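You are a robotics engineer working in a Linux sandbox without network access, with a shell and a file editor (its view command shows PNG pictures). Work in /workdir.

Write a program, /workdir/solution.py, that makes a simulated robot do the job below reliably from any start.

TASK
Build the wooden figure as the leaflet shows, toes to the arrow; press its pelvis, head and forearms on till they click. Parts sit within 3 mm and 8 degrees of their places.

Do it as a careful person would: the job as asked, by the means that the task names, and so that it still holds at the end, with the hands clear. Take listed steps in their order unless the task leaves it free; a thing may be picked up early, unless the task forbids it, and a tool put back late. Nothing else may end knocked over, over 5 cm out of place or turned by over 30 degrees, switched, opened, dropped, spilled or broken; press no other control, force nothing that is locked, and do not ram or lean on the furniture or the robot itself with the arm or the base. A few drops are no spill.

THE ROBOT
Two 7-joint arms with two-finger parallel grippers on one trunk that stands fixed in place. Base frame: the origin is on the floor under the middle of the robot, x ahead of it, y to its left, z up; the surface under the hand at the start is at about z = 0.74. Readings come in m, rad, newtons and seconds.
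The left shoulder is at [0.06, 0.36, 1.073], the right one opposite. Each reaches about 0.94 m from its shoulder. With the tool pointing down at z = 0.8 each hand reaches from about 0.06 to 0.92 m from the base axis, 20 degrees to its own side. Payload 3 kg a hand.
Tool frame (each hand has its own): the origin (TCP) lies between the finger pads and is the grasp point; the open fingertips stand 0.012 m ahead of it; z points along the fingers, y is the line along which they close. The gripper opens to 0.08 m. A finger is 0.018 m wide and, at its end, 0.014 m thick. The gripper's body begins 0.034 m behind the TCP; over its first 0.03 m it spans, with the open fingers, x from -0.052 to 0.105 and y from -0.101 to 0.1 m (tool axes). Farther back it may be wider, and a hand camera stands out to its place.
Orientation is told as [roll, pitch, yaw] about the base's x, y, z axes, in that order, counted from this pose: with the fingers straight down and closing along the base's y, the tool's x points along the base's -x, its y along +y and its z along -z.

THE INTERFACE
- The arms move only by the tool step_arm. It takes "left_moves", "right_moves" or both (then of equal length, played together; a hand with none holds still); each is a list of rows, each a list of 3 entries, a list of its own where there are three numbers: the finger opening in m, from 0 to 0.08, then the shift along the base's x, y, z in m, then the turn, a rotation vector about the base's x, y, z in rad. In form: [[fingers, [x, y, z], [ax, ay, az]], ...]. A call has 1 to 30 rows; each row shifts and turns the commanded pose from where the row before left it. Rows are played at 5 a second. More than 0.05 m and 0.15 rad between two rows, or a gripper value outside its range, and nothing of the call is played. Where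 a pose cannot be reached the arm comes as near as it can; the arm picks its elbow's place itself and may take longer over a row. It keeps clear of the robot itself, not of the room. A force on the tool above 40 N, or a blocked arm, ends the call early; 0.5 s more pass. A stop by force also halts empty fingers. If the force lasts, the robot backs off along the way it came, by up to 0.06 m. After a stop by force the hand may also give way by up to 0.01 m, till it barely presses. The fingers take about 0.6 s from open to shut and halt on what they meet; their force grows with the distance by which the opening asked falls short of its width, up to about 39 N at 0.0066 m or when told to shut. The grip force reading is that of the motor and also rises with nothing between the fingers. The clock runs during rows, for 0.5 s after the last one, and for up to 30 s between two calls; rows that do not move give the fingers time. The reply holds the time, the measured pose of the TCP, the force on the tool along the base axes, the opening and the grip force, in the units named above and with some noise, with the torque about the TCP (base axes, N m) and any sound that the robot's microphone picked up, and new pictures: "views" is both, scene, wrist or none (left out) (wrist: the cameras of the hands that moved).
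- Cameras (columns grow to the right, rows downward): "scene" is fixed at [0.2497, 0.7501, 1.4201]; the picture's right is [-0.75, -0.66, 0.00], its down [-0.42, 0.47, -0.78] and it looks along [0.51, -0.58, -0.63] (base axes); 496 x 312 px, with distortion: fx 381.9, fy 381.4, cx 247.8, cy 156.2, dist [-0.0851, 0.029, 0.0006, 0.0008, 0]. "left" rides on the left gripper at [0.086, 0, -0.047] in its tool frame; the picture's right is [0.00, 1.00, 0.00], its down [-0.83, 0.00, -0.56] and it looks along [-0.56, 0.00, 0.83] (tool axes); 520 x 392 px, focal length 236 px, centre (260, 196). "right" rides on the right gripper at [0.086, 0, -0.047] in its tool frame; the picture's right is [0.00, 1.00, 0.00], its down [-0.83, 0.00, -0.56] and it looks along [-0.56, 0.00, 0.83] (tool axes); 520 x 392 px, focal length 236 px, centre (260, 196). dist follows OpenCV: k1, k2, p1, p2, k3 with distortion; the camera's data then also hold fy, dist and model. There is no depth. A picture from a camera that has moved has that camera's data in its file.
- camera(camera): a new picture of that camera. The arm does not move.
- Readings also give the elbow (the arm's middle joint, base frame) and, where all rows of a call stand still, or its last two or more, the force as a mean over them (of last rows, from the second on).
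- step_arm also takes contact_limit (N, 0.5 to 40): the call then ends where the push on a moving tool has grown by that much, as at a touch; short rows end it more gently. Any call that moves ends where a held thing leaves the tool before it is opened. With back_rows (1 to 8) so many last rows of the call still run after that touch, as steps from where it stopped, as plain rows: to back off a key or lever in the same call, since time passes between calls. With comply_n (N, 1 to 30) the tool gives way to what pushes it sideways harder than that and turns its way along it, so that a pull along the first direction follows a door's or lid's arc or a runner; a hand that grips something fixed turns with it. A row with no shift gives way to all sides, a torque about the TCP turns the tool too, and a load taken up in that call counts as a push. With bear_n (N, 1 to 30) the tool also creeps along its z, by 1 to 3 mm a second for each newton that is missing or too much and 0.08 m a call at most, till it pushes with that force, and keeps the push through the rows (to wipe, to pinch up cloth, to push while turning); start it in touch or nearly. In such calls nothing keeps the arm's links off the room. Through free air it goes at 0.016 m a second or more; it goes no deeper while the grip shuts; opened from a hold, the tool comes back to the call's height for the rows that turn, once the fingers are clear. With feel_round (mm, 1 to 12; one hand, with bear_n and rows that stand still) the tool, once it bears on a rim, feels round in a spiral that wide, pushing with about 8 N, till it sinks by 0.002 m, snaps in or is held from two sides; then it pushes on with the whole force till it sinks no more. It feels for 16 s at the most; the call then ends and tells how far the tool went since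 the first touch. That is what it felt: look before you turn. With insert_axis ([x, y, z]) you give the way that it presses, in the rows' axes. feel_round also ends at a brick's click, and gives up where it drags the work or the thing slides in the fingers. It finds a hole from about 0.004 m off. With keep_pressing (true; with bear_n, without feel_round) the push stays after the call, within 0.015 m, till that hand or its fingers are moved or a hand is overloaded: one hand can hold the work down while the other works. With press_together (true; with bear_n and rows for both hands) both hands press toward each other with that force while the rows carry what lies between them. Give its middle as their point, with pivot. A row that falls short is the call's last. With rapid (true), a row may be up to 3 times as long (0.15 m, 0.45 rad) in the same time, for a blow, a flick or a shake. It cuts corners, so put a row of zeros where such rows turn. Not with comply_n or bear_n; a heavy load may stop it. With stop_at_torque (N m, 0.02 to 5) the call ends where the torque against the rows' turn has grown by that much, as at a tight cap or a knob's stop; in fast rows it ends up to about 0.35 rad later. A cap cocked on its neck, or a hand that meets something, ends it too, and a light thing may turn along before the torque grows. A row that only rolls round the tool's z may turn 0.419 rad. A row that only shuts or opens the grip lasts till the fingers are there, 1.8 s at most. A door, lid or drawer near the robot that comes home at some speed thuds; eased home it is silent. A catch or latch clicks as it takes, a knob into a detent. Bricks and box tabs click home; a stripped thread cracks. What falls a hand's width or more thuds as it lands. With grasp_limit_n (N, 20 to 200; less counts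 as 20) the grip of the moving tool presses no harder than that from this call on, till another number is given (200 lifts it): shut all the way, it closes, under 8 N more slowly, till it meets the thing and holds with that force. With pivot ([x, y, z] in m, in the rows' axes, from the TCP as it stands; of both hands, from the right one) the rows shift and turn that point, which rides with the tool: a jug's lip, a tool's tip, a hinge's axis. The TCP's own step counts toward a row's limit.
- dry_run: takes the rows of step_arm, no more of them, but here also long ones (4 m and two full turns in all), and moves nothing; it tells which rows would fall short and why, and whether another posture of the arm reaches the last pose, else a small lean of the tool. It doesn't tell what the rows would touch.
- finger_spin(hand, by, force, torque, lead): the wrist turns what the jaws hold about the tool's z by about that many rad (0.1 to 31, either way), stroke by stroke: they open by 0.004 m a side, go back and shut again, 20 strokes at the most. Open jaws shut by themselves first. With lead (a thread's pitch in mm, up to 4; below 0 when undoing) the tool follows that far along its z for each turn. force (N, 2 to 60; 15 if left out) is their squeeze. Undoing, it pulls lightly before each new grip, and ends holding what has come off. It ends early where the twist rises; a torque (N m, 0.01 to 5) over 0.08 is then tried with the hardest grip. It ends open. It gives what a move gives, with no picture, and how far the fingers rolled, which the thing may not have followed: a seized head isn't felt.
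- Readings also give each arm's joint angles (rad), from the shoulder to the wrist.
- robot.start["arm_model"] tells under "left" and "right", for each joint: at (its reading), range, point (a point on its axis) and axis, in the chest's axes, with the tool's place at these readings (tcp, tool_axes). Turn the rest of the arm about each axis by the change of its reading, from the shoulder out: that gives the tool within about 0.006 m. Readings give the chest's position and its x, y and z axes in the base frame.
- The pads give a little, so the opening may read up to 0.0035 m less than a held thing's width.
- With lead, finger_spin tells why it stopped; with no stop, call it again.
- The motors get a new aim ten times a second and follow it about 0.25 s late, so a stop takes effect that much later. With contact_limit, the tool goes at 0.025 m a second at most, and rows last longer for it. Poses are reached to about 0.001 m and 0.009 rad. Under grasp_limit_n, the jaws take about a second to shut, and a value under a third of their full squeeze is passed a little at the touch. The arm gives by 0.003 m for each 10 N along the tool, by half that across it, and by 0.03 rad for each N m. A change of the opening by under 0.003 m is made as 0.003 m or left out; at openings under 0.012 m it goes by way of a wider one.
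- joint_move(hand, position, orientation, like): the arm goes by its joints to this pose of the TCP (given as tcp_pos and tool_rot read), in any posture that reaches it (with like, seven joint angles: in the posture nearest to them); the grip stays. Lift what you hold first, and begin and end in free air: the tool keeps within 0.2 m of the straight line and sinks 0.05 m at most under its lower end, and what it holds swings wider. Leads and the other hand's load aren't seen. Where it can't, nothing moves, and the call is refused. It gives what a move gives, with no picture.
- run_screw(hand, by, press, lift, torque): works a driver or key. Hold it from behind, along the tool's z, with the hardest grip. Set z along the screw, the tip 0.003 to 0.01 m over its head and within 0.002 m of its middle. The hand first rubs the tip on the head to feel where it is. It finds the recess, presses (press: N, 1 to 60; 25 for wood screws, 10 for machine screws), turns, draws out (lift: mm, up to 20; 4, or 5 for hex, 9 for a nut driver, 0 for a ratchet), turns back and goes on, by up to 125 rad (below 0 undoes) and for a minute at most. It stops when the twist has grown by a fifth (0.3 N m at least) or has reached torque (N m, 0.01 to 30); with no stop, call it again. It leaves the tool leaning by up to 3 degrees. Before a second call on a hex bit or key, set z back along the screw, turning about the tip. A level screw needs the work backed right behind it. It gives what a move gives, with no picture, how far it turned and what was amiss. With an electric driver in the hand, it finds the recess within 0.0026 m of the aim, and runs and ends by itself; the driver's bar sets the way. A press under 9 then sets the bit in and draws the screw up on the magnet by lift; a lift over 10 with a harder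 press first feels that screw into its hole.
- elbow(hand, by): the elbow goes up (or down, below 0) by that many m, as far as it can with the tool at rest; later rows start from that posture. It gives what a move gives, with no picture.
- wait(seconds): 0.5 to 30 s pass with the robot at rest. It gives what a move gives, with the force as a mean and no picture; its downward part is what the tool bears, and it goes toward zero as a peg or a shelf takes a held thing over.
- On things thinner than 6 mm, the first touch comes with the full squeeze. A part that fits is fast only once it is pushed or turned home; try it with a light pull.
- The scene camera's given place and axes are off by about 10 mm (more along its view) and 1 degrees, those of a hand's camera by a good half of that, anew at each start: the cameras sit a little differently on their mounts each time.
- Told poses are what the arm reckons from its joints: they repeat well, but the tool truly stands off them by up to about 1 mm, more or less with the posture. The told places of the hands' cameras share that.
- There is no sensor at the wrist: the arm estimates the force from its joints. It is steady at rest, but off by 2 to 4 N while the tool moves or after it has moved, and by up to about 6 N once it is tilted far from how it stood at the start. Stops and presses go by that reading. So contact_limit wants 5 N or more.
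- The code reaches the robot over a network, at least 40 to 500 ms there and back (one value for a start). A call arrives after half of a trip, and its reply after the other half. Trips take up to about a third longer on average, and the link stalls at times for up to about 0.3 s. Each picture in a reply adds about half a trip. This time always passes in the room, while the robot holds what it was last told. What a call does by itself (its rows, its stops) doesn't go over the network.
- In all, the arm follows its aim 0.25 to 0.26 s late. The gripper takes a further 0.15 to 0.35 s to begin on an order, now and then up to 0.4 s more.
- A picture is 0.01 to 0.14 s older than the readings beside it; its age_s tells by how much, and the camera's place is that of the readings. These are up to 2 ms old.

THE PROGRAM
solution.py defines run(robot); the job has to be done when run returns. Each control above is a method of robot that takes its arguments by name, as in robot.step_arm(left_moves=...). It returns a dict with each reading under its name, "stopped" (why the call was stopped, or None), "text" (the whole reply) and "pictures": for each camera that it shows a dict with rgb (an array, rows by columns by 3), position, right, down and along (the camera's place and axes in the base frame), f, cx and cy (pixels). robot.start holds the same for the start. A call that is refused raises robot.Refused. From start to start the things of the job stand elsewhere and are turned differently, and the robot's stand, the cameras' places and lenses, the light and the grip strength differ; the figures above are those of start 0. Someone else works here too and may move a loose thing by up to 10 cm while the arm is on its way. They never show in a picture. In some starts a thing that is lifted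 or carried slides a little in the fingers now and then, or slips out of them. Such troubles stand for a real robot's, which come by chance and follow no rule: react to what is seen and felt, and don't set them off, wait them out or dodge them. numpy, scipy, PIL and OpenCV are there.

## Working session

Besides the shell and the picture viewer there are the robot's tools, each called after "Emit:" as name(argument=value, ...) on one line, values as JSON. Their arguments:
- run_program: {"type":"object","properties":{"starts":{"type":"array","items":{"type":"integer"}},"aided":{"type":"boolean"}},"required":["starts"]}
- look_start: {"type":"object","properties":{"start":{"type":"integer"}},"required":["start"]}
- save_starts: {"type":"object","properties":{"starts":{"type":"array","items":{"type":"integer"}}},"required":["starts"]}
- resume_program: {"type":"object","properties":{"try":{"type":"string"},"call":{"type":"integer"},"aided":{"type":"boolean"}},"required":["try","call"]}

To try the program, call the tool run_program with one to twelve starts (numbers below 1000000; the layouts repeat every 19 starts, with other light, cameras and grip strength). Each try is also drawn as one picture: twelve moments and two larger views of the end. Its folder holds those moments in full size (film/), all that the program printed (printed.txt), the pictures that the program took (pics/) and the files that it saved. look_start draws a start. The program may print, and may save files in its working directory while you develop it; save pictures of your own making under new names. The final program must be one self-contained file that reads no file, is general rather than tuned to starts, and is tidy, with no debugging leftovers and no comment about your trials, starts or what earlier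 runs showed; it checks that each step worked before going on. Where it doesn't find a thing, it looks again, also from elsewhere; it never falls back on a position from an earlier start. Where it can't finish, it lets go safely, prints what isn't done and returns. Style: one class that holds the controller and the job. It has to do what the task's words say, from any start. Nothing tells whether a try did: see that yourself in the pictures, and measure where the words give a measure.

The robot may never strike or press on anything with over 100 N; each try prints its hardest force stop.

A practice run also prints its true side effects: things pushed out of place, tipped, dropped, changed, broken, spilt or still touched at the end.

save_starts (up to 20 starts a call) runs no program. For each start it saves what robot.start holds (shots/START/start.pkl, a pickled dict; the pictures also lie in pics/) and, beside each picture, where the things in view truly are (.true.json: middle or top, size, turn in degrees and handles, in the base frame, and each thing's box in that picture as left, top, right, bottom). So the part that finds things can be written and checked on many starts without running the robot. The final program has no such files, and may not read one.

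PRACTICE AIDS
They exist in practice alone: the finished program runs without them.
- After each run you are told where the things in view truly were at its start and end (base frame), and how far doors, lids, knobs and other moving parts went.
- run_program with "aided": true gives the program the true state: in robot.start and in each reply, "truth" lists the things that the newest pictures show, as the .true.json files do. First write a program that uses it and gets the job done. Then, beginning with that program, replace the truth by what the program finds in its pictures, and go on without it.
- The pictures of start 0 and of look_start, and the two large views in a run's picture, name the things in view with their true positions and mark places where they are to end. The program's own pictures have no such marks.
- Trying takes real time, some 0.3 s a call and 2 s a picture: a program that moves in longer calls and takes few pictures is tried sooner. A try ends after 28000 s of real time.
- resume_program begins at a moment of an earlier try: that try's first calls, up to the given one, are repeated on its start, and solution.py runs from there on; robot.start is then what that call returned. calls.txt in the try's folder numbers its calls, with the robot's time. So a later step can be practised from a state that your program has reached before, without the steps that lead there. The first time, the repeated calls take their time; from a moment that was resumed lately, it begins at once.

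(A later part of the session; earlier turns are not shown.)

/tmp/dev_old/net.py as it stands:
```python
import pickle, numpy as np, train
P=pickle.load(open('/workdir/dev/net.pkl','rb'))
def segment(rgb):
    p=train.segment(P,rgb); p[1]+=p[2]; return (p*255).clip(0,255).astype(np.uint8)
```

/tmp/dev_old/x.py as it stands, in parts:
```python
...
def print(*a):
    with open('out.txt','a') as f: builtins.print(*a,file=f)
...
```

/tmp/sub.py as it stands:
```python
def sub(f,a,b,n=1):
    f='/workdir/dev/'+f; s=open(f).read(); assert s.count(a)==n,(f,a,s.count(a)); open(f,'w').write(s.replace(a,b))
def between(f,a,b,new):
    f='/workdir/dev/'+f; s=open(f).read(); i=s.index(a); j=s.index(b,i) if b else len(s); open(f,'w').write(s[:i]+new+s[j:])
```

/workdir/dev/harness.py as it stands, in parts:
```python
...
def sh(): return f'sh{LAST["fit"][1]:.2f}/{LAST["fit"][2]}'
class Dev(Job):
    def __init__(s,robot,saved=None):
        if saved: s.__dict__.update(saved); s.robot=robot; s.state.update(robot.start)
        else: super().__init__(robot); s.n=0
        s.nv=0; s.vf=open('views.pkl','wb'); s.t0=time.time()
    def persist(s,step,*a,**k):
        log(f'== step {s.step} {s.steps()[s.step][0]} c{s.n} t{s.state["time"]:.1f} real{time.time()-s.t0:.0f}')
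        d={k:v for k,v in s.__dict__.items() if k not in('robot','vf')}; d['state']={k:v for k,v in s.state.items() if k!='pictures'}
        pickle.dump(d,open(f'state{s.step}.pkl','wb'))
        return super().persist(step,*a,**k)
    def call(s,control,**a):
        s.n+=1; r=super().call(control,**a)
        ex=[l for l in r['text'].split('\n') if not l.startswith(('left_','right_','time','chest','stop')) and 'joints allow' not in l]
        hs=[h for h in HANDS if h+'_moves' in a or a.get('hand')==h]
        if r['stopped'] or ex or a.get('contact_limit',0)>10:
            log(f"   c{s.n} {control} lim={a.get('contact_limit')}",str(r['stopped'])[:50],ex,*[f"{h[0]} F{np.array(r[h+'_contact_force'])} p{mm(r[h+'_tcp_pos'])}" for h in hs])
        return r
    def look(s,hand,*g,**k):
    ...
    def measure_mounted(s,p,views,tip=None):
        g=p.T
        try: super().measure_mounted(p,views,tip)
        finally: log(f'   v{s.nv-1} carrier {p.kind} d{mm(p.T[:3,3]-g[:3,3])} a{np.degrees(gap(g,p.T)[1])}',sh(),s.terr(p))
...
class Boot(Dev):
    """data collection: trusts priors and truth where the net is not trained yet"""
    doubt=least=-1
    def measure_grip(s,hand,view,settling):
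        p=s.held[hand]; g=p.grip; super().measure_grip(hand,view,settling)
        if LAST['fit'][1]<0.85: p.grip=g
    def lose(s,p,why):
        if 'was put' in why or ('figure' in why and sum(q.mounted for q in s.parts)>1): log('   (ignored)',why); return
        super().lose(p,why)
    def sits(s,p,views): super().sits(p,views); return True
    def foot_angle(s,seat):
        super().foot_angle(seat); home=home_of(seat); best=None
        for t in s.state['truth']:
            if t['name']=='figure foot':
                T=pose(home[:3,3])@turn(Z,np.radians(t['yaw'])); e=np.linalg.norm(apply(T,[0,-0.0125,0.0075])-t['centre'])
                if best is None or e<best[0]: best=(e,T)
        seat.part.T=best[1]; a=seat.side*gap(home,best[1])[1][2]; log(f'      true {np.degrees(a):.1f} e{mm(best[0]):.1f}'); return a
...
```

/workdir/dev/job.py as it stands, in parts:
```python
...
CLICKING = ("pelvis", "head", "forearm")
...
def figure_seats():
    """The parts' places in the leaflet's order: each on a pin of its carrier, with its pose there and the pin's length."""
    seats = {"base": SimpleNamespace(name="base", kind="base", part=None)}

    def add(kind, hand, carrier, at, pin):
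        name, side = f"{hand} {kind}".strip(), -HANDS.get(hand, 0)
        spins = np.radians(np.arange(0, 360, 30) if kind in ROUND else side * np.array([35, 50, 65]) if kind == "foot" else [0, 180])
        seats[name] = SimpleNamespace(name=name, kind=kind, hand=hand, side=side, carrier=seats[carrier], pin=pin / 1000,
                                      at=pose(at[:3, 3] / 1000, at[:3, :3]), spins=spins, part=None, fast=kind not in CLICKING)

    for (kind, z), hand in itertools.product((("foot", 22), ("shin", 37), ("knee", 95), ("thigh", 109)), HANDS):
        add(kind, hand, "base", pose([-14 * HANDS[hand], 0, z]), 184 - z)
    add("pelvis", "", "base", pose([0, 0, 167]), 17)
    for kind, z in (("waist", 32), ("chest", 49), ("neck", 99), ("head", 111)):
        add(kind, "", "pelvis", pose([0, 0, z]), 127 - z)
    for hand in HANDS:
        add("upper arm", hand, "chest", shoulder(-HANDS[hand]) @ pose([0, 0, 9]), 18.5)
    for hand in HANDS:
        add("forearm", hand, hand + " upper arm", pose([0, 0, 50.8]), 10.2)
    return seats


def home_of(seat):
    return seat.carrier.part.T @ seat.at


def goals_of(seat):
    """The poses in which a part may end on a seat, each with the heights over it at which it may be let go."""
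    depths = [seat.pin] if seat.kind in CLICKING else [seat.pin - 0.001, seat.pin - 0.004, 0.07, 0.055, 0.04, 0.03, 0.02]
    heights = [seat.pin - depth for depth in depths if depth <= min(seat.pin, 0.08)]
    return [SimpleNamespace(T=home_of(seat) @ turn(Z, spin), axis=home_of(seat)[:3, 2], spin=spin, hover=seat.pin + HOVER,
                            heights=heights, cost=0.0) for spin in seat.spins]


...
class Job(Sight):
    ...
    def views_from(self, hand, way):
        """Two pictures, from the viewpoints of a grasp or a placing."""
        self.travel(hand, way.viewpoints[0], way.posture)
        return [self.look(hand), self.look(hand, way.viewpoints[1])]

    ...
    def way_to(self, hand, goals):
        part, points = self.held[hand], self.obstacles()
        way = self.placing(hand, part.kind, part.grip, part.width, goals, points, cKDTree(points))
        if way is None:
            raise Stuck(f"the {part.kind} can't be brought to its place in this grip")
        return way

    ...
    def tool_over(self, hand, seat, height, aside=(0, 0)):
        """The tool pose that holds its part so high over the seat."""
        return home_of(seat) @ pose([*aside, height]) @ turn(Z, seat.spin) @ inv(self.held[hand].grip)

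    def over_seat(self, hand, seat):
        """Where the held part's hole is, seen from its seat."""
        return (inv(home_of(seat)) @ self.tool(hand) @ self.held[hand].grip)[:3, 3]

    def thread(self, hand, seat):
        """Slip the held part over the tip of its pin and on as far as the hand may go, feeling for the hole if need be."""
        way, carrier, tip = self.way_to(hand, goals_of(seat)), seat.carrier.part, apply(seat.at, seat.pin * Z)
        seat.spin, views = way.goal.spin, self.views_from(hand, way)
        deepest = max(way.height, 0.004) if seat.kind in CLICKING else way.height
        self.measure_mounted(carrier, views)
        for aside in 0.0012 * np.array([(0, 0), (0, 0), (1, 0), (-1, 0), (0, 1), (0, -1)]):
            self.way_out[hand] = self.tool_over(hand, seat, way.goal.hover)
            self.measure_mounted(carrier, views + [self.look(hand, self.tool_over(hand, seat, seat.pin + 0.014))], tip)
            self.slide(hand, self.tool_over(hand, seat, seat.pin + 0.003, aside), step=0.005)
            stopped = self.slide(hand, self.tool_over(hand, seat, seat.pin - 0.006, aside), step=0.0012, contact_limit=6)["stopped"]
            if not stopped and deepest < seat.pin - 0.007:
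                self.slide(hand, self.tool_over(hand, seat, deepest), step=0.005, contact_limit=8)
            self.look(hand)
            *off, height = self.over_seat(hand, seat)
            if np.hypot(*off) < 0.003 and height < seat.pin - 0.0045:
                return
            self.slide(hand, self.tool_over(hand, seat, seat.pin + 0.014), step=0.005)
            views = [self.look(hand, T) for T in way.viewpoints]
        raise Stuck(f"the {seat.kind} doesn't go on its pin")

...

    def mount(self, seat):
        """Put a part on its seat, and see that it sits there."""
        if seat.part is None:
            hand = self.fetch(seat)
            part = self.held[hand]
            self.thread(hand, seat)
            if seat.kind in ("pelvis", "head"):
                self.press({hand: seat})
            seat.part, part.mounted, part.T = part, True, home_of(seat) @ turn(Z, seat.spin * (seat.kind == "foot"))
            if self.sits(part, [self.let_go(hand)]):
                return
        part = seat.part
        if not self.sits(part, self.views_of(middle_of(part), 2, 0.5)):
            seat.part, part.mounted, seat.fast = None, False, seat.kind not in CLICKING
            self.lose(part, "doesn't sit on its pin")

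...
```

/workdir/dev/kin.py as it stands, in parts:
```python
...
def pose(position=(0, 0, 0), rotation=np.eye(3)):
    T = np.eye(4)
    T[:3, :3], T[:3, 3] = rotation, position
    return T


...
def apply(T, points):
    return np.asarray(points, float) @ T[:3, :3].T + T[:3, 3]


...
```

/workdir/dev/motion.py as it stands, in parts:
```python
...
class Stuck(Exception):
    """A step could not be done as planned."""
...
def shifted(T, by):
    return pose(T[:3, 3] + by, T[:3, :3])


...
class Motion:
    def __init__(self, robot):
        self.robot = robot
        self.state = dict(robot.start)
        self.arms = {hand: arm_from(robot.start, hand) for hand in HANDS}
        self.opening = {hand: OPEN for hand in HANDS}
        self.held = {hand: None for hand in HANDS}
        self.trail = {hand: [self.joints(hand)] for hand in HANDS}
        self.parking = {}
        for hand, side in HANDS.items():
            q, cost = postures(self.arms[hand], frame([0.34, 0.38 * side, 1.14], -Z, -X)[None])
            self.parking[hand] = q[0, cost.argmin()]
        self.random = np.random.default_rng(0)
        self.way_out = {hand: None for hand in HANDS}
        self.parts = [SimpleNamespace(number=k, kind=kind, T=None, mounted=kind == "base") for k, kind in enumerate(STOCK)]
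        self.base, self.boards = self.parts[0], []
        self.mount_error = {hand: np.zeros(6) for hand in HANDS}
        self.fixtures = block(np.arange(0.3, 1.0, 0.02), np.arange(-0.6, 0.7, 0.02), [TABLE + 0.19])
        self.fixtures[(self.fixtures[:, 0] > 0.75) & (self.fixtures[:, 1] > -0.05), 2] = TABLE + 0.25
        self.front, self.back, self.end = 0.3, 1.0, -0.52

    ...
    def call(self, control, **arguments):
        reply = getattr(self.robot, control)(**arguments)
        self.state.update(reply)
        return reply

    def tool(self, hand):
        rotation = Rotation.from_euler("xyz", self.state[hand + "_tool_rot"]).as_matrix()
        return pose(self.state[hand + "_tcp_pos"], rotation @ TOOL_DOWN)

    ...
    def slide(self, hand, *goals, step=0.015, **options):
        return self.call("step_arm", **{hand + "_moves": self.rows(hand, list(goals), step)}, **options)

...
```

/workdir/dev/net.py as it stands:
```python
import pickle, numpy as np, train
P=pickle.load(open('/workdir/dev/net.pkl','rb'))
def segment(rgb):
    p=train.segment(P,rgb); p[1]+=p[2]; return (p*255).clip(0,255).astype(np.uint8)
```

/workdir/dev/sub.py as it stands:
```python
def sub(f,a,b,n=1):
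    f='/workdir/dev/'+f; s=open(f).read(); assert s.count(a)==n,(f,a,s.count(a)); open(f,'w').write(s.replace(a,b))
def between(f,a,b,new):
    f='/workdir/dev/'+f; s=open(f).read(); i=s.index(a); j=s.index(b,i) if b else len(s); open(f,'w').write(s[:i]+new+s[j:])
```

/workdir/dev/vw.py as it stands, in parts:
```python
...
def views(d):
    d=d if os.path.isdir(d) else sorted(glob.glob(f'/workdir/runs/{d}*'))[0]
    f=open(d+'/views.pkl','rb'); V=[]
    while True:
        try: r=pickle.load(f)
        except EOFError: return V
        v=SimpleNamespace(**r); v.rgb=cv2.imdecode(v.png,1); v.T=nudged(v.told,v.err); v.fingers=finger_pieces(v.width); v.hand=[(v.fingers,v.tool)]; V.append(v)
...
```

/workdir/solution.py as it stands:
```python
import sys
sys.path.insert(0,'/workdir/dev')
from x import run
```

Emit:
resume_program(try="014_start57", call=305, aided=true)

```text
start 57: the program ran to its end; ended at 775 s after 44 calls; force stops 0; side effects: fig hips is still touched; picture: runs/015_start57/film.png
truly, at the start (base frame, m): figure base middle [0.88, 0.034, 0.832], turned -132.0 degrees; figure foot middle [0.578, 0.256, 0.747], turned -45.0 degrees; figure shin middle [0.674, 0.221, 0.769], turned -12.0 degrees; knee ball middle [0.665, 0.416, 0.747], turned -174.0 degrees; figure thigh middle [0.743, 0.311, 0.777], turned -125.0 degrees; figure foot middle [0.611, 0.089, 0.747], turned -109.0 degrees; figure shin middle [0.706, 0.111, 0.769], turned 148.0 degrees; knee ball middle [0.621, 0.189, 0.747], turned 153.0 degrees; figure thigh middle [0.677, 0.173, 0.769], turned 14.0 degrees; waist ball middle [0.818, 0.184, 0.748], turned -92.0 degrees; figure chest middle [0.565, -0.15, 0.77], turned 105.0 degrees; figure neck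 middle [0.532, -0.367, 0.746], turned 135.0 degrees; upper arm middle [0.714, 0.068, 0.77], turned 77.0 degrees; upper arm middle [0.754, -0.165, 0.778], turned 93.0 degrees; figure pelvis middle [0.556, -0.045, 0.75], turned 45.0 degrees; figure head middle [0.64, -0.382, 0.753], turned -5.0 degrees
truly, at the end (base frame, m): figure base middle [0.591, 0.006, 0.845], turned -87.0 degrees; figure foot middle [0.58, -0.009, 0.783], turned -88.0 degrees; figure shin middle [0.591, 0.02, 0.82], turned 1.0 degrees; figure thigh middle [0.59, 0.02, 0.892], turned -161.0 degrees; figure foot middle [0.579, 0.018, 0.783], turned -85.0 degrees; figure shin middle [0.592, -0.008, 0.82], turned 140.0 degrees; figure thigh middle [0.591, -0.008, 0.892], turned -14.0 degrees; waist ball middle [0.818, 0.184, 0.748], turned -92.0 degrees; figure chest middle [0.565, -0.15, 0.77], turned 105.0 degrees; figure neck middle [0.532, -0.367, 0.746], turned 135.0 degrees; upper arm middle [0.546, 0.36, 0.77], turned 63.0 degrees; upper arm middle [0.754, -0.165, 0.778], turned 93.0 degrees; figure pelvis middle [0.59, 0.006, 0.985], turned 93.0 degrees; figure head middle [0.64, -0.382, 0.753], turned -5.0 degrees; figure forearm middle [0.646, -0.229, 0.783], turned -93.0 degrees; figure forearm middle [0.643, -0.289, 0.783], turned -93.0 degrees
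done 349 17 775.3
```

```bash
cd /workdir/runs; ls -d 01[5-9]*; grep -v "grip pelvis d" 015*/out.txt | cut -c1-330
```

```text
015_start57
c305 grip pelvis left at[531.4 160.7 762.4] tilt2 w52+16 cost0.5
   v1 see pelvis d[ 4.8  0.5 -4.1] sh0.95/353 err[ 2.2 -0.1  0.8] tilt97/96 yaw90/90
   v4 carrier base d[-1.8 -0.1 -0.1] a[ 0. -0. -0.] sh0.64/25 err[-0.3 -1.  -1. ] tilt0/0 yaw-90/-90
  >> plain [ 0.  -1.2] start None seat [ 0.1 -1.2 19.7] F [-0.4 -4.6  0.2] ([0.596, -0.001, 0.988], 91.0, 0) ([0.596, 0.0, 0.832], -90.0)
  >> end None seat [-0.3 -1.3 11.2] F [-2.  -3.8  0.9] ([0.596, -0.001, 0.979], 91.0, 0) ([0.596, 0.0, 0.832], -90.0)
  >> comply [0. 0.] start None seat [-0.1 -0.2 19.4] F [ 0.7 -3.5  0.5] ([0.597, -0.002, 0.987], 91.0, 1) ([0.596, 0.0, 0.832], -90.0)
   c327 step_arm lim=12 None [] l F[-0.3 -3.7  1.6] p[595.   -0.6 932.2]
  >> end None seat [-0.7 -1.2 11.4] F [-0.3 -3.7  1.6] ([0.596, -0.001, 0.979], 90.0, 0) ([0.596, -0.001, 0.832], -90.0)
  >> comply [ 0.  -2.5] start None seat [-0.3 -3.  19.9] F [ 0.5 -2.8  1.2] ([0.594, -0.001, 0.988], 91.0, 0) ([0.596, -0.001, 0.832], -90.0)
   c332 step_arm lim=12 None [] l F[ 2.1 -2.2  1.9] p[594.5  -0.9 932.5]
  >> end None seat [-0.2 -1.5 11.7] F [ 2.1 -2.2  1.9] ([0.595, -0.001, 0.98], 91.0, 1) ([0.596, 0.0, 0.832], -90.0)
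  >> feel [0. 0.] start None seat [-0.  -0.3 19.6] F [ 0.2 -3.2 -0.2] ([0.597, -0.002, 0.987], 91.0, 1) ([0.596, 0.0, 0.832], -90.0)
   c337 step_arm lim=None stopped in row 3 (left hand): it sank and bears ag ['the left tool went since the first touch: [-0.0014, 0.0008, -0.0156]', 'heard: snap'] l F[ 1.  -4.3  1.8] p[594.7  -0.5 923.9]
  >> end stopped in row 3 (left hand): it sank and bears again, or is seat [-0.6 -1.4  3.1] F [ 1.  -4.3  1.8] ([0.596, 0.0, 0.971], 91.0, 0) ([0.596, 0.0, 0.832], -90.0)
  >> feel [2. 1.] start None seat [ 1.2  0.8 19.8] F [-0.1 -4.  -6.7] ([0.598, -0.003, 0.988], 91.0, 1) ([0.598, -0.002, 0.848], -90.0)
   c342 step_arm lim=None None ['the left tool went since the first touch: [-0.0015, 0.0034, 0.0002]'] l F[-4.8 -6.4  2. ] p[596.2   0.6 924.6]
  >> end None seat [-1.8  0.   3.8] F [-4.8 -6.4  2. ] ([0.598, 0.001, 0.972], 94.0, 1) ([0.597, 0.001, 0.832], -87.0)
  >> feel [-2. -3.] start None seat [-1.8 -3.  20.3] F [-0.3 -3.7 -6.9] ([0.595, 0.0, 0.988], 91.0, 1) ([0.593, 0.001, 0.849], -90.0)
   c347 step_arm lim=None None ['the left tool went since the first touch: [-0.0039, 0.003, 0.0003]'] l F[ 0.7 -7.7 -0.8] p[589.4   3.8 925. ]
  >> end None seat [-4.9 -6.8  4.2] F [ 0.7 -7.7 -0.8] ([0.59, 0.004, 0.972], 93.0, 1) ([0.592, 0.003, 0.833], -87.0)
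```

```bash
cd /workdir/dev; export OPENBLAS_NUM_THREADS=1
python3 - <<'E'
from vw import *
V=views('014')
seen={}
for v in V:
    for t in v.truth or []: seen.setdefault(t['name'],[]).append((t['size'],t['tilt']))
for k,s in seen.items(): print(k,s[0],s[-1])
print([t for t in V[150].truth if 'pelvis' in t['name']])
E
python3 vw.py 014 '[120,121,122,147,148,149,154,155]' 70
```

```text
Traceback (most recent call last):
  File "<stdin>", line 1, in <module>
  File "/workdir/dev/vw.py", line 2, in <module>
    from data import *
  File "/workdir/dev/data.py", line 2, in <module>
    from collect import unpack,NAMES
  File "/workdir/dev/collect.py", line 3, in <module>
    from x import print
ImportError: cannot import name 'print' from 'x' (/workdir/dev/x.py)
Traceback (most recent call last):
  File "/workdir/dev/vw.py", line 2, in <module>
    from data import *
  File "/workdir/dev/data.py", line 2, in <module>
    from collect import unpack,NAMES
  File "/workdir/dev/collect.py", line 3, in <module>
    from x import print
ImportError: cannot import name 'print' from 'x' (/workdir/dev/x.py)
```

```bash
cd /workdir/dev; export OPENBLAS_NUM_THREADS=1; sed -i '/^from x import print/d' collect.py
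python3 - <<'E'
from vw import *
V=views('014')
seen={}
for v in V:
    for t in v.truth or []: seen.setdefault(t['name'],[]).append((t['size'],t['tilt']))
for k,s in seen.items(): print(k,s[0],s[-1])
print([t for t in V[150].truth if 'pelvis' in t['name']])
E
python3 vw.py 014 '[120,121,122,147,148,149,154,155]' 70
```

```text
figure base ([0.136, 0.136, 0.184], 0) ([0.136, 0.136, 0.184], 0)
figure foot ([0.02, 0.045, 0.015], 0) ([0.02, 0.045, 0.015], 0)
figure shin ([0.02, 0.02, 0.058], 0) ([0.02, 0.02, 0.058], 0)
knee ball ([0.018, 0.018, 0.014], 0) ([0.018, 0.018, 0.014], 0)
figure thigh ([0.024, 0.024, 0.058], 0) ([0.024, 0.024, 0.058], 0)
waist ball ([0.026, 0.026, 0.017], 0) ([0.026, 0.026, 0.017], 0)
figure chest ([0.101, 0.032, 0.06], 0) ([0.101, 0.032, 0.06], 0)
figure neck ([0.017, 0.017, 0.012], 0) ([0.017, 0.017, 0.012], 0)
upper arm ([0.018, 0.018, 0.061], 0) ([0.018, 0.018, 0.061], 0)
figure pelvis ([0.052, 0.029, 0.127], 96) ([0.052, 0.029, 0.127], 0)
figure head ([0.029, 0.029, 0.041], 92) ([0.029, 0.029, 0.041], 92)
figure forearm ([0.017, 0.015, 0.071], 0) ([0.017, 0.015, 0.071], 0)
peg board ([0.192, 0.132, 0.018], 0) ([0.232, 0.212, 0.018], 0)
[{'name': 'figure pelvis', 'centre': [0.595, 0.0, 0.971], 'size': [0.052, 0.029, 0.127], 'yaw': 91.0, 'tilt': 0, 'foot_top_z': [0.908, 1.035]}]
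```

View /workdir/v/a.png

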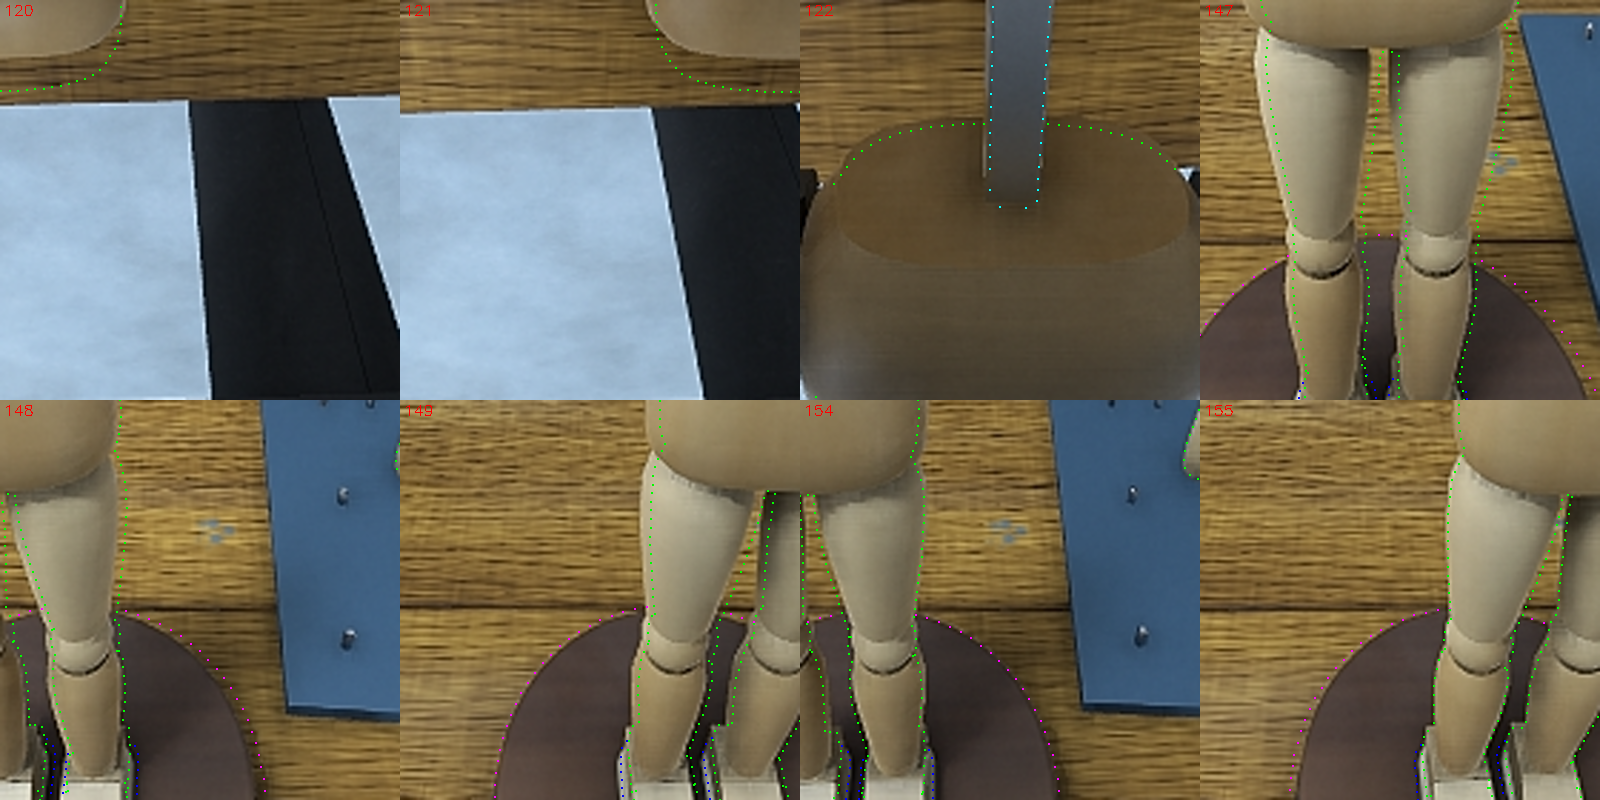

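```bash
cd /workdir/dev; python3 - <<'E'
from sub import *
sub('job.py','add("pelvis", "", "base", pose([0, 0, 167]), 17)','add("pelvis", "", "base", pose([0, 0, 168]), 16)')
between('job.py','    def thread(self','    def mount(self','''    def sink(self, hand, seat, height, step):
        """Push the held part along its pin down to a height, giving way to the pin; tells whether it got there freely."""
        goal = shifted(self.tool(hand), (height - self.over_seat(hand, seat)[2]) * home_of(seat)[:3, 2])
        return not self.slide(hand, goal, step=step, contact_limit=9, comply_n=2)["stopped"]

    def thread(self, hand, seat):
        """Slip the held part over the tip of its pin and on as far as the hand may go, feeling for the hole if need be."""
        way, carrier, tip = self.way_to(hand, goals_of(seat)), seat.carrier.part, apply(seat.at, seat.pin * Z)
        seat.spin, views = way.goal.spin, self.views_from(hand, way)
        deepest = max(way.height, 0.003) if seat.kind in CLICKING else way.height
        self.measure_mounted(carrier, views)
        for aside in 0.0015 * np.array([(0, 0), (0, 0), (1, 0), (-1, 0), (0, 1), (0, -1)]):
            self.way_out[hand] = self.tool_over(hand, seat, way.goal.hover)
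            self.measure_mounted(carrier, views + [self.look(hand, self.tool_over(hand, seat, seat.pin + 0.014))], tip)
            self.slide(hand, self.tool_over(hand, seat, seat.pin + 0.003, aside), step=0.005)
            if self.sink(hand, seat, seat.pin - 0.007, 0.0008) and deepest < seat.pin - 0.008:
                self.sink(hand, seat, deepest, 0.003)
            self.look(hand)
            *off, height = self.over_seat(hand, seat)
            if np.hypot(*off) < 0.0035 and height < seat.pin - 0.005:
                return
            self.slide(hand, shifted(self.tool(hand), (seat.pin + 0.014 - height) * home_of(seat)[:3, 2]), step=0.005)
            views = [self.look(hand, T) for T in way.viewpoints]
        raise Stuck(f"the {seat.kind} doesn't go on its pin")

    def press(self, seats):
        """Press what the hands hold onto its seats, all at once and harder each time, till the clicks are heard."""
        for force in (14, 24, 34):
            if self.clicks < sum(not seat.fast for seat in seats.values()):
                moves = {hand + "_moves": [[0.0, list(-0.0006 * home_of(seat)[:3, 2]), [0, 0, 0]]] * 24 for hand, seat in seats.items()}
                self.call("step_arm", **moves, contact_limit=force, comply_n=2)
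        if self.clicks >= sum(not seat.fast for seat in seats.values()):
            self.clicks = 0
            for seat in seats.values():
                seat.fast = True

''')
sub('motion.py','''        self.state.update(reply)
        return reply''','''        self.state.update(reply)
        self.clicks += sum(line.count("snap") + line.count("click") for line in reply["text"].splitlines() if line.startswith("heard"))
        return reply''')
sub('motion.py','''        self.state = dict(robot.start)
''','''        self.state = dict(robot.start)
        self.clicks = 0
''')
sub('harness.py',"s.robot=robot; s.state.update(robot.start)","s.robot=robot; s.state.update(robot.start); s.patch()")
sub('harness.py',"    def persist(s,","""    def patch(s):
        for k,v in vars(Job(SimpleNamespace(start=s.state))).items(): s.__dict__.setdefault(k,v)
        for k,t in figure_seats().items():
            if k!='base': s.seats[k].at,s.seats[k].pin,s.seats[k].spins=t.at,t.pin,t.spins
    def persist(s,""")
sub('harness.py',"if LAST['fit'][1]<0.85: p.grip=g","if LAST['fit'][1]<0.85 and not (settling and 0<(p.grip-g)[2,3]<0.003): p.grip=g")
sub('harness.py',"return super().persist(step,*a,**k)","return super().persist(step,*a,tries=s.tries)")
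sub('harness.py',"class Dev(Job):\n","class Dev(Job):\n    tries=8\n")
sub('harness.py',"    doubt=least=-1\n","    doubt=least=-1; tries=3\n")
E
printf "import sys\nsys.path.insert(0,'/workdir/dev')\nfrom harness import boot as run\n" > ../solution.py
cat > /workdir/dev/o.sh <<'E'
#!/bin/bash
# o.sh RUN [from-pattern] [lines]
f=$(ls -d /workdir/runs/$1*|head -1)/out.txt
awk "/${2:-.}/,0" $f | grep -v "  v[0-9]* grip " | sed 's/stopped in row/row/; s/ hand): the force on the too*l*/)/; s/ step_arm//; s/ \[\] / /; s/  */ /g' | cut -c1-170 | head -${3:-70}
E
chmod +x o.sh
```

```text
(no output)
```

Emit:
resume_program(try="014_start57", call=305, aided=true)

```text
start 57: the program ran to its end; ended at 1200 s after 254 calls; force stops 0; side effects: none; picture: runs/016_start57/film.png
truly, at the start (base frame, m): figure base middle [0.88, 0.034, 0.832], turned -132.0 degrees; figure foot middle [0.578, 0.256, 0.747], turned -45.0 degrees; figure shin middle [0.674, 0.221, 0.769], turned -12.0 degrees; knee ball middle [0.665, 0.416, 0.747], turned -174.0 degrees; figure thigh middle [0.743, 0.311, 0.777], turned -125.0 degrees; figure foot middle [0.611, 0.089, 0.747], turned -109.0 degrees; figure shin middle [0.706, 0.111, 0.769], turned 148.0 degrees; knee ball middle [0.621, 0.189, 0.747], turned 153.0 degrees; figure thigh middle [0.677, 0.173, 0.769], turned 14.0 degrees; waist ball middle [0.818, 0.184, 0.748], turned -92.0 degrees; figure chest middle [0.565, -0.15, 0.77], turned 105.0 degrees; figure neck middle [0.532, -0.367, 0.746], turned 135.0 degrees; upper arm middle [0.714, 0.068, 0.77], turned 77.0 degrees; upper arm middle [0.754, -0.165, 0.778], turned 93.0 degrees; figure pelvis middle [0.556, -0.045, 0.75], turned 45.0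 degrees; figure head middle [0.64, -0.382, 0.753], turned -5.0 degrees
truly, at the end (base frame, m): figure base middle [0.597, 0.0, 0.832], turned -89.0 degrees; figure foot middle [0.585, -0.013, 0.769], turned -90.0 degrees; figure shin middle [0.596, 0.014, 0.806], turned 3.0 degrees; knee ball middle [0.596, 0.014, 0.842], turned 176.0 degrees; figure thigh middle [0.596, 0.014, 0.878], turned -161.0 degrees; figure foot middle [0.584, 0.014, 0.769], turned -88.0 degrees; figure shin middle [0.597, -0.014, 0.806], turned 136.0 degrees; knee ball middle [0.597, -0.014, 0.842], turned 160.0 degrees; figure thigh middle [0.597, -0.014, 0.878], turned -16.0 degrees; figure chest middle [0.597, 0.001, 0.986], turned 92.0 degrees; upper arm middle [0.595, 0.06, 1.022], turned 75.0 degrees; upper arm middle [0.598, -0.058, 1.022], turned 14.0 degrees; figure pelvis middle [0.597, 0.0, 0.971], turned 91.0 degrees; figure head middle [0.597, 0.0, 1.042], turned 153.0 degrees; figure forearm middle [0.905, 0.008, 0.746], turned -83.0 degrees; figure forearm middle [0.593, 0.111, 1.053], turned -81.0 degrees
failed Stuck('no forearm can be taken')
```

```bash
cd /workdir/dev; ./o.sh 016 . 110
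```

```text
== step 13 put the pelvis on c305 t653.2 real0
c305 grip pelvis left at[531.4 160.7 762.4] tilt2 w52+16 cost0.5
 v1 see pelvis d[ 4.8 0.6 -4.1] sh0.94/351 err[ 2.2 -0. 0.9] tilt96/96 yaw90/90
 v4 carrier base d[-1. 0. -0.] a[-0. 0. -0.3] sh0.62/48 err[ 0.5 -0.8 -0.9] tilt0/0 yaw-90/-90
 v5 carrier base d[-0.5 0.3 0.3] a[-0. 0. 0.3] sh0.62/16 err[-0. -0.5 -0.6] tilt0/0 yaw-90/-90
 v5 c321 over seat [ 0.4 0.5 19.3] pin16 F[ 0. -3.9 0.1]
 v5 c322 over seat [0.7 0.6 9. ] pin16 F[ 1.1 -4.7 1.4]
 v6 c324 over seat [0.7 0.2 5.5] pin16 F[ 3. -7.1 2.4]
 c325 lim=14 None ['heard: snap'] l F[ 3. -6.6 5.8] p[593.4 -0.2 923.7]
 v7 sits pelvis False d[-3.2 1. 1.6] sh0.46/151 err[ 0.2 -0.7 -0.2] tilt0/0 yaw-90/90
== step 14 press the pelvis home c327 t706.5 real29
== step 15 put the waist on c327 t706.5 real29
c327 grip waist left at[818.2 184.7 739.3] tilt0 w26+16 cost0.6
 v9 see waist d[ 0.2 -0.5 -1.1] sh0.96/161 err[ 0.4 0.2 -1.4] tilt0/0 yaw134/-92
 v12 carrier pelvis d[ 0. -0.8 -0.2] a[-0.6 -0. 2.1] sh0.63/134 err[ 0.1 -0.8 -0.4] tilt0/0 yaw-88/90
 v13 carrier pelvis d[ 0.1 -0.6 -0.9] a[-0.7 0.1 0.6] sh0.59/69 err[ 0.4 -0.6 -1.3] tilt1/0 yaw-87/90
 v13 c341 over seat [ 0.2 -0.1 97.7] pin95 F[0.4 0.8 0.8]
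 v13 c342 over seat [ 0.3 -0.3 89.6] pin95 F[ 1.2 -0.4 1.5]
 v14 c344 over seat [ 0.2 0.1 54.4] pin95 F[0.8 0.3 0.1]
 v15 sits waist True d[ 0.7 -0.1 0.3] sh0.89/38 err[ 0.3 -1.1 -1.2] tilt1/0 yaw-87/-102
== step 16 put the chest on c346 t748.3 real50
c346 grip chest right at[ 565.8 -149.9 741.9] tilt0 w32+16 cost0.2
 v17 see chest d[-0.7 -0.6 0.3] sh0.95/368 err[ 0.1 -0.5 1.9] tilt0/0 yaw-75/105
 (ignored) of the figure is not where it was
 v20 carrier pelvis d[-0.5 1.3 0.2] a[0.8 0. 1.6] sh0.40/93 err[-0.1 -0.3 -1.1] tilt0/0 yaw-86/90
 (ignored) of the figure is not where it was
 v21 carrier pelvis d[0.1 1.1 0.3] a[ 0.7 -0. 0.2] sh0.45/49 err[ 0. 0.1 -0.7] tilt0/0 yaw-86/90
 v21 c360 over seat [ 0.1 0.3 81.2] pin78 F[-1. 0.4 -0.5]
 v21 c361 over seat [ 0. 0.6 70.4] pin78 F[ 0. -0.1 0. ]
 c362 lim=9 row 22 (right hand): the force on the t r F[-0.4 2.7 1. ] p[ 596.1 -0.6 1010.2]
 v22 c363 over seat [ 0.6 0.9 13.1] pin78 F[-0.6 1.7 0.1]
 v23 sits chest True d[ 0.5 -0.2 2.5] sh0.93/148 err[ 0.1 -0. -0.5] tilt0/0 yaw-86/94
== step 17 put the neck on c365 t793.1 real77
c365 grip neck right at[ 532.6 -367.4 740.7] tilt0 w17+16 cost0.4
 v25 see neck d[-0.4 -0.3 0.3] sh0.99/133 err[ 0.2 -0.7 1. ] tilt0/0 yaw166/135
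 v28 carrier pelvis d[-0. -0.7 0.2] a[-0.2 0. -0.7] sh0.60/50 err[ 0. -0.4 -0.6] tilt0/0 yaw-86/90
 v29 carrier pelvis d[-0.9 0.1 0.1] a[-0.1 0.4 -0.6] sh0.64/56 err[-0.4 -0.2 -0.5] tilt1/0 yaw-87/90
 v29 c378 over seat [-0.1 0.7 31.2] pin28 F[-0.5 1.1 1.2]
 v29 c379 over seat [ 0.6 0. 21.1] pin28 F[-1.3 0.2 0.8]
 v30 c381 over seat [0.4 0.4 3.7] pin28 F[-0.8 1. 0.4]
 v31 sits neck True d[0.6 0.6 1.3] sh0.87/23 err[-1. -0.3 -1.9] tilt1/0 yaw-87/-125
== step 18 put the head on c383 t834.0 real96
c383 grip head right at[ 640.4 -362.5 755.6] tilt0 w29+16 cost0.1
 v33 see head d[-0.6 -0.6 -0.4] sh1.00/132 err[-0.5 -1.5 2.1] tilt91/92 yaw-1/-5
 (ignored) of the figure is not where it was
 v36 carrier pelvis d[ 0.5 -0.6 -0.5] a[ 0.1 -0.5 -0.2] sh1.00/12 err[-0.5 -0.9 -1. ] tilt0/0 yaw-87/90
 (ignored) of the figure is not where it was
 v37 carrier pelvis d[ 0.4 0. -0.4] a[ 0. -0.3 0.1] sh0.82/11 err[-0.4 -0.9 -1.4] tilt0/0 yaw-87/90
 v37 c397 over seat [-0.5 -0.2 19.6] pin16 F[-2.5 2.4 1.8]
 v37 c398 over seat [-0.6 0.2 10. ] pin16 F[-3.5 0.9 5.6]
 c399 lim=9 None ['heard: snap'] r F[-2.6 1.1 7.5] p[ 595.4 -0.6 1044.2]
 v38 c400 over seat [-0.4 0.1 5.6] pin16 F[-2.6 1.1 7.4]
 v39 sits head False d[ 1.3 -0.1 4.6] sh0.98/54 err[-0.6 -1.1 -4.4] tilt0/1 yaw-87/152
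== step 19 press the head home c402 t874.5 real121
== step 20 put the left upper arm on c402 t874.5 real121
c402 grip upper arm left at[545.9 360.2 740.3] tilt0 w17+16 cost0.0
 v41 see upper arm d[ 0.4 -0.4 -0.4] sh0.90/155 err[ 0.4 -0.3 0.4] tilt0/0 yaw178/63
 v44 carrier chest d[ 0.6 0.9 -0.3] a[-0.1 0. -1.2] sh0.62/106 err[ 0.5 -0.2 -0.8] tilt0/0 yaw-87/93
 v45 carrier chest d[-0.1 -0.1 -0.1] a[-0.1 0. -0.1] sh0.75/81 err[ 0.4 -0.3 -0.9] tilt0/0 yaw-87/93
 v45 c416 over seat [ 0.2 0.9 20.9] pin18 F[ 1.7 -0.9 1.1]
 v45 c417 over seat [-0.1 0.2 11.6] pin18 F[ 0.5 -1.7 1.6]
 v46 c419 over seat [-0. 0.4 1.8] pin18 F[ 0.9 -2.3 0.5]
 v47 sits upper arm False d[0.6 0.1 0.2] sh0.35/54 err[ 0.3 -0.3 -0.1] tilt50/52 yaw93/105
== step 21 put the right upper arm on c421 t917.8 real149
c421 grip upper arm right at[ 754.6 -164.8 749. ] tilt0 w17+16 cost0.2
 v49 see upper arm d[-0.5 -0.3 1. ] sh0.99/155 err[ 0. -0.1 2.4] tilt0/0 yaw-137/93
 v52 carrier chest d[1. 0.5 1.4] a[-0.3 -0.2 -0.3] sh0.97/109 err[1.3 0.4 0.5] tilt0/0 yaw-87/93
 v53 carrier chest d[ 0.2 -0.3 0.5] a[ 0.1 -0.3 -0.1] sh0.75/80 err[1.4 0.1 1. ] tilt0/0 yaw-87/93
 v53 c434 over seat [-0.2 0.2 21.6] pin18 F[-1. 0.5 1.1]
 v53 c435 over seat [-0. 0. 11.6] pin18 F[-1.7 0.9 -1.1]
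 v54 c437 over seat [-0.2 0.8 0.8] pin18 F[-1.6 0.9 -1.4]
 v55 sits upper arm True d[-0.1 0. -0.3] sh0.78/60 err[ 1. -0. 1.7] tilt50/51 yaw-87/17
== step 22 put the left forearm on c439 t959.2 real175
c439 grip forearm right at[ 643.6 -289.1 749. ] tilt50 w12+16 cost2.8
 v57 see forearm d[-1. -1. 0.8] sh1.00/121 err[-0.5 -1.1 2.2] tilt0/0 yaw-95/-93
 v60 carrier upper arm d[-2.2 -1.3 0.4] a[ 0.1 0.1 -2.3] sh0.78/36 err[ 0. -1.3 0.4] tilt50/51 yaw91/106
 v61 carrier upper arm d[-0.2 -0. 0. ] a[ 0.1 0. -0.6] sh0.81/36 err[ 0. -1.3 0.5] tilt50/51 yaw91/106
 v61 c459 over seat [-0.2 0.5 13.7] pin10 F[-1. 1.8 1.1]
 v62 c461 over seat [-0.1 -0.3 3.8] pin10 F[-2.4 3.8 2.7]
 v63 sits forearm False d[ 1.8 6.8 -2. ] sh0.51/41 err[-53. 329.2 275.6] tilt50/0 yaw91/-93
== step 23 put the right forearm on c463 t1009.0 real207
c463 grip forearm right at[ 646.7 -229.2 748.4] tilt0 w8+16 cost0.0
 v65 see forearm d[-0.5 -0.3 0.8] sh0.99/128 err[ 0.3 -0.5 1.8] tilt0/0 yaw-94/-93
 v68 carrier upper arm d[2.4 1.7 0. ] a[-0. -0. -1.2] sh0.62/39 err[1.4 0.3 1.7] tilt50/50 yaw-88/16
 (ignored) of the figure is not where it was
 v69 carrier upper arm d[ 0.2 0.4 -0.1] a[-0. -0. -0.5] sh0.44/59 err[ 4.4 -7.2 -1.3] tilt50/50 yaw-89/14
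 v69 c476 over seat [ 0.5 -0.3 11.9] pin10 F[ 0.2 -2.9 1.3]
 v70 c478 over seat [-1.4 -0.2 6. ] pin10 F[-0.3 -2.5 3.6]
 v73 carrier upper arm d[-1.4 -0.9 -0.4] a[ 0. -0.1 -2.6] sh0.56/63 err[ 5.9 -0.1 1.2] tilt50/52 yaw-91/9
 c483 lim=None row 4 (right hand): the held thing left ['heard: thud'] r F[-0.1 1. 0.4] p[ 595. -129.1 1081.1]
 v73 c483 over seat [ 0.4 -0.2 13.4] pin10 F[-0.1 1. 0.4]
 c484 lim=9 None ['heard: thud'] r F[-1.2 0.8 -0.3] p[ 595.3 -121.1 1074.7]
!! STUCK the forearm has slipped out @ measure_grip
 c488 lim=20 None r F[-1.7 1.5 -0.8] p[ 600.7 -144.4 1096.4]
v91 stock missing lying ['forearm']
!! STUCK no forearm can be taken @ fetch
v107 stock missing lying ['forearm']
!! STUCK no forearm can be taken @ fetch
Traceback (most recent call last):
 File "/workdir/dev/harness.py", line 105, in run
 try: d.build(first); builtins.print('done',d.n,d.nv,d.state['time'])
 ~~~~~~~^^^^^^^
 File "/workdir/dev/job.py", line 525, in build
 self.persist(method, *seats)
 ~~~~~~~~~~~~^^^^^^^^^^^^^^^^
 File "/workdir/dev/harness.py", line 30, in persist
 return super().persist(step,*a,tries=s.tries)
 ~~~~~~~~~~~~~~~^^^^^^^^^^^^^^^^^^^^^^^
 File "/workdir/dev/job.py", line 308, in persist
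 return step(*arguments)
```

```bash
cd /workdir/dev; export OPENBLAS_NUM_THREADS=1; python3 vw.py 016 '[39,47,55,61,62,63,68,69,70,71,72,73]' 90; grep "grip forearm d" ../runs/016*/out.txt | cut -c1-140
```

```text
   v58 grip forearm d[-0.  -0.  -0.6] a[-0.1  0.4 -0.1] sh1.00/19 err[-0.3 -0.7  1.7] tilt1/1 yaw-96/-94
   v59 grip forearm d[ 0.1  0.  -0.4] a[-0.  -0.4 -0. ] sh0.50/18 err[-68.3 348.1 368.6] tilt50/0 yaw-87/-93
   v60 grip forearm d[ 0.1  0.1 -0.4] a[-0.  -0.3 -0. ] sh0.44/18 err[-118.2  388.3  318.7] tilt50/0 yaw-86/-93
   v61 grip forearm d[-0.  0. -0.] a[0. 0. 0.] sh0.00/12 err[-53.  347.9 291.3] tilt50/0 yaw-89/-93
   v62 grip forearm d[ 0. -0.  0.] a[-0. -0. -0.] sh0.00/11 err[-53.  331.9 278.4] tilt49/0 yaw-90/-93
   v66 grip forearm d[ 0.  -0.4  2. ] a[-0.1  0.   0. ] sh0.29/51 err[ 1.5 -0.3 21.2] tilt0/1 yaw-94/-92
   v67 grip forearm d[ 0.  -0.1  0. ] a[-0.  0.  0.] sh0.14/50 err[  1.6 -15.6  14.3] tilt50/50 yaw-87/-83
   v68 grip forearm d[-0.  -0.1 -0. ] a[-0. -0.  0.] sh0.24/50 err[  2.5 -15.9  14.5] tilt50/50 yaw-87/-83
   v69 grip forearm d[ 0.  -0.1  0. ] a[-0.  0.  0.] sh0.37/41 err[  1.9 -17.5  11.4] tilt50/56 yaw-88/-88
   v70 grip forearm d[ 0.  -0.1  0. ] a[-0.  0.  0.] sh0.43/37 err[  2.9 -22.5   3.6] tilt50/73 yaw-88/-91
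   v71 grip forearm d[-0.  0. -0.] a[-0. -0.  0.] sh0.18/50 err[  1.7 -16.2  15.1] tilt50/50 yaw-87/-87
   v72 grip forearm d[-0.  -0.1 -0. ] a[-0. -0.  0.] sh0.16/50 err[  1.8 -16.6  14.3] tilt50/50 yaw-87/-87
   v73 grip forearm d[-0.  -0.1 -0. ] a[-0. -0. -0.] sh0.27/41 err[  1.3 -16.5  14.5] tilt50/50 yaw-89/-88
   v74 grip forearm d[0. 0. 0.] a[0. 0. 0.] sh0.56/63 err[   3.3 -215.1    8.4] tilt50/64 yaw-91/-81
```

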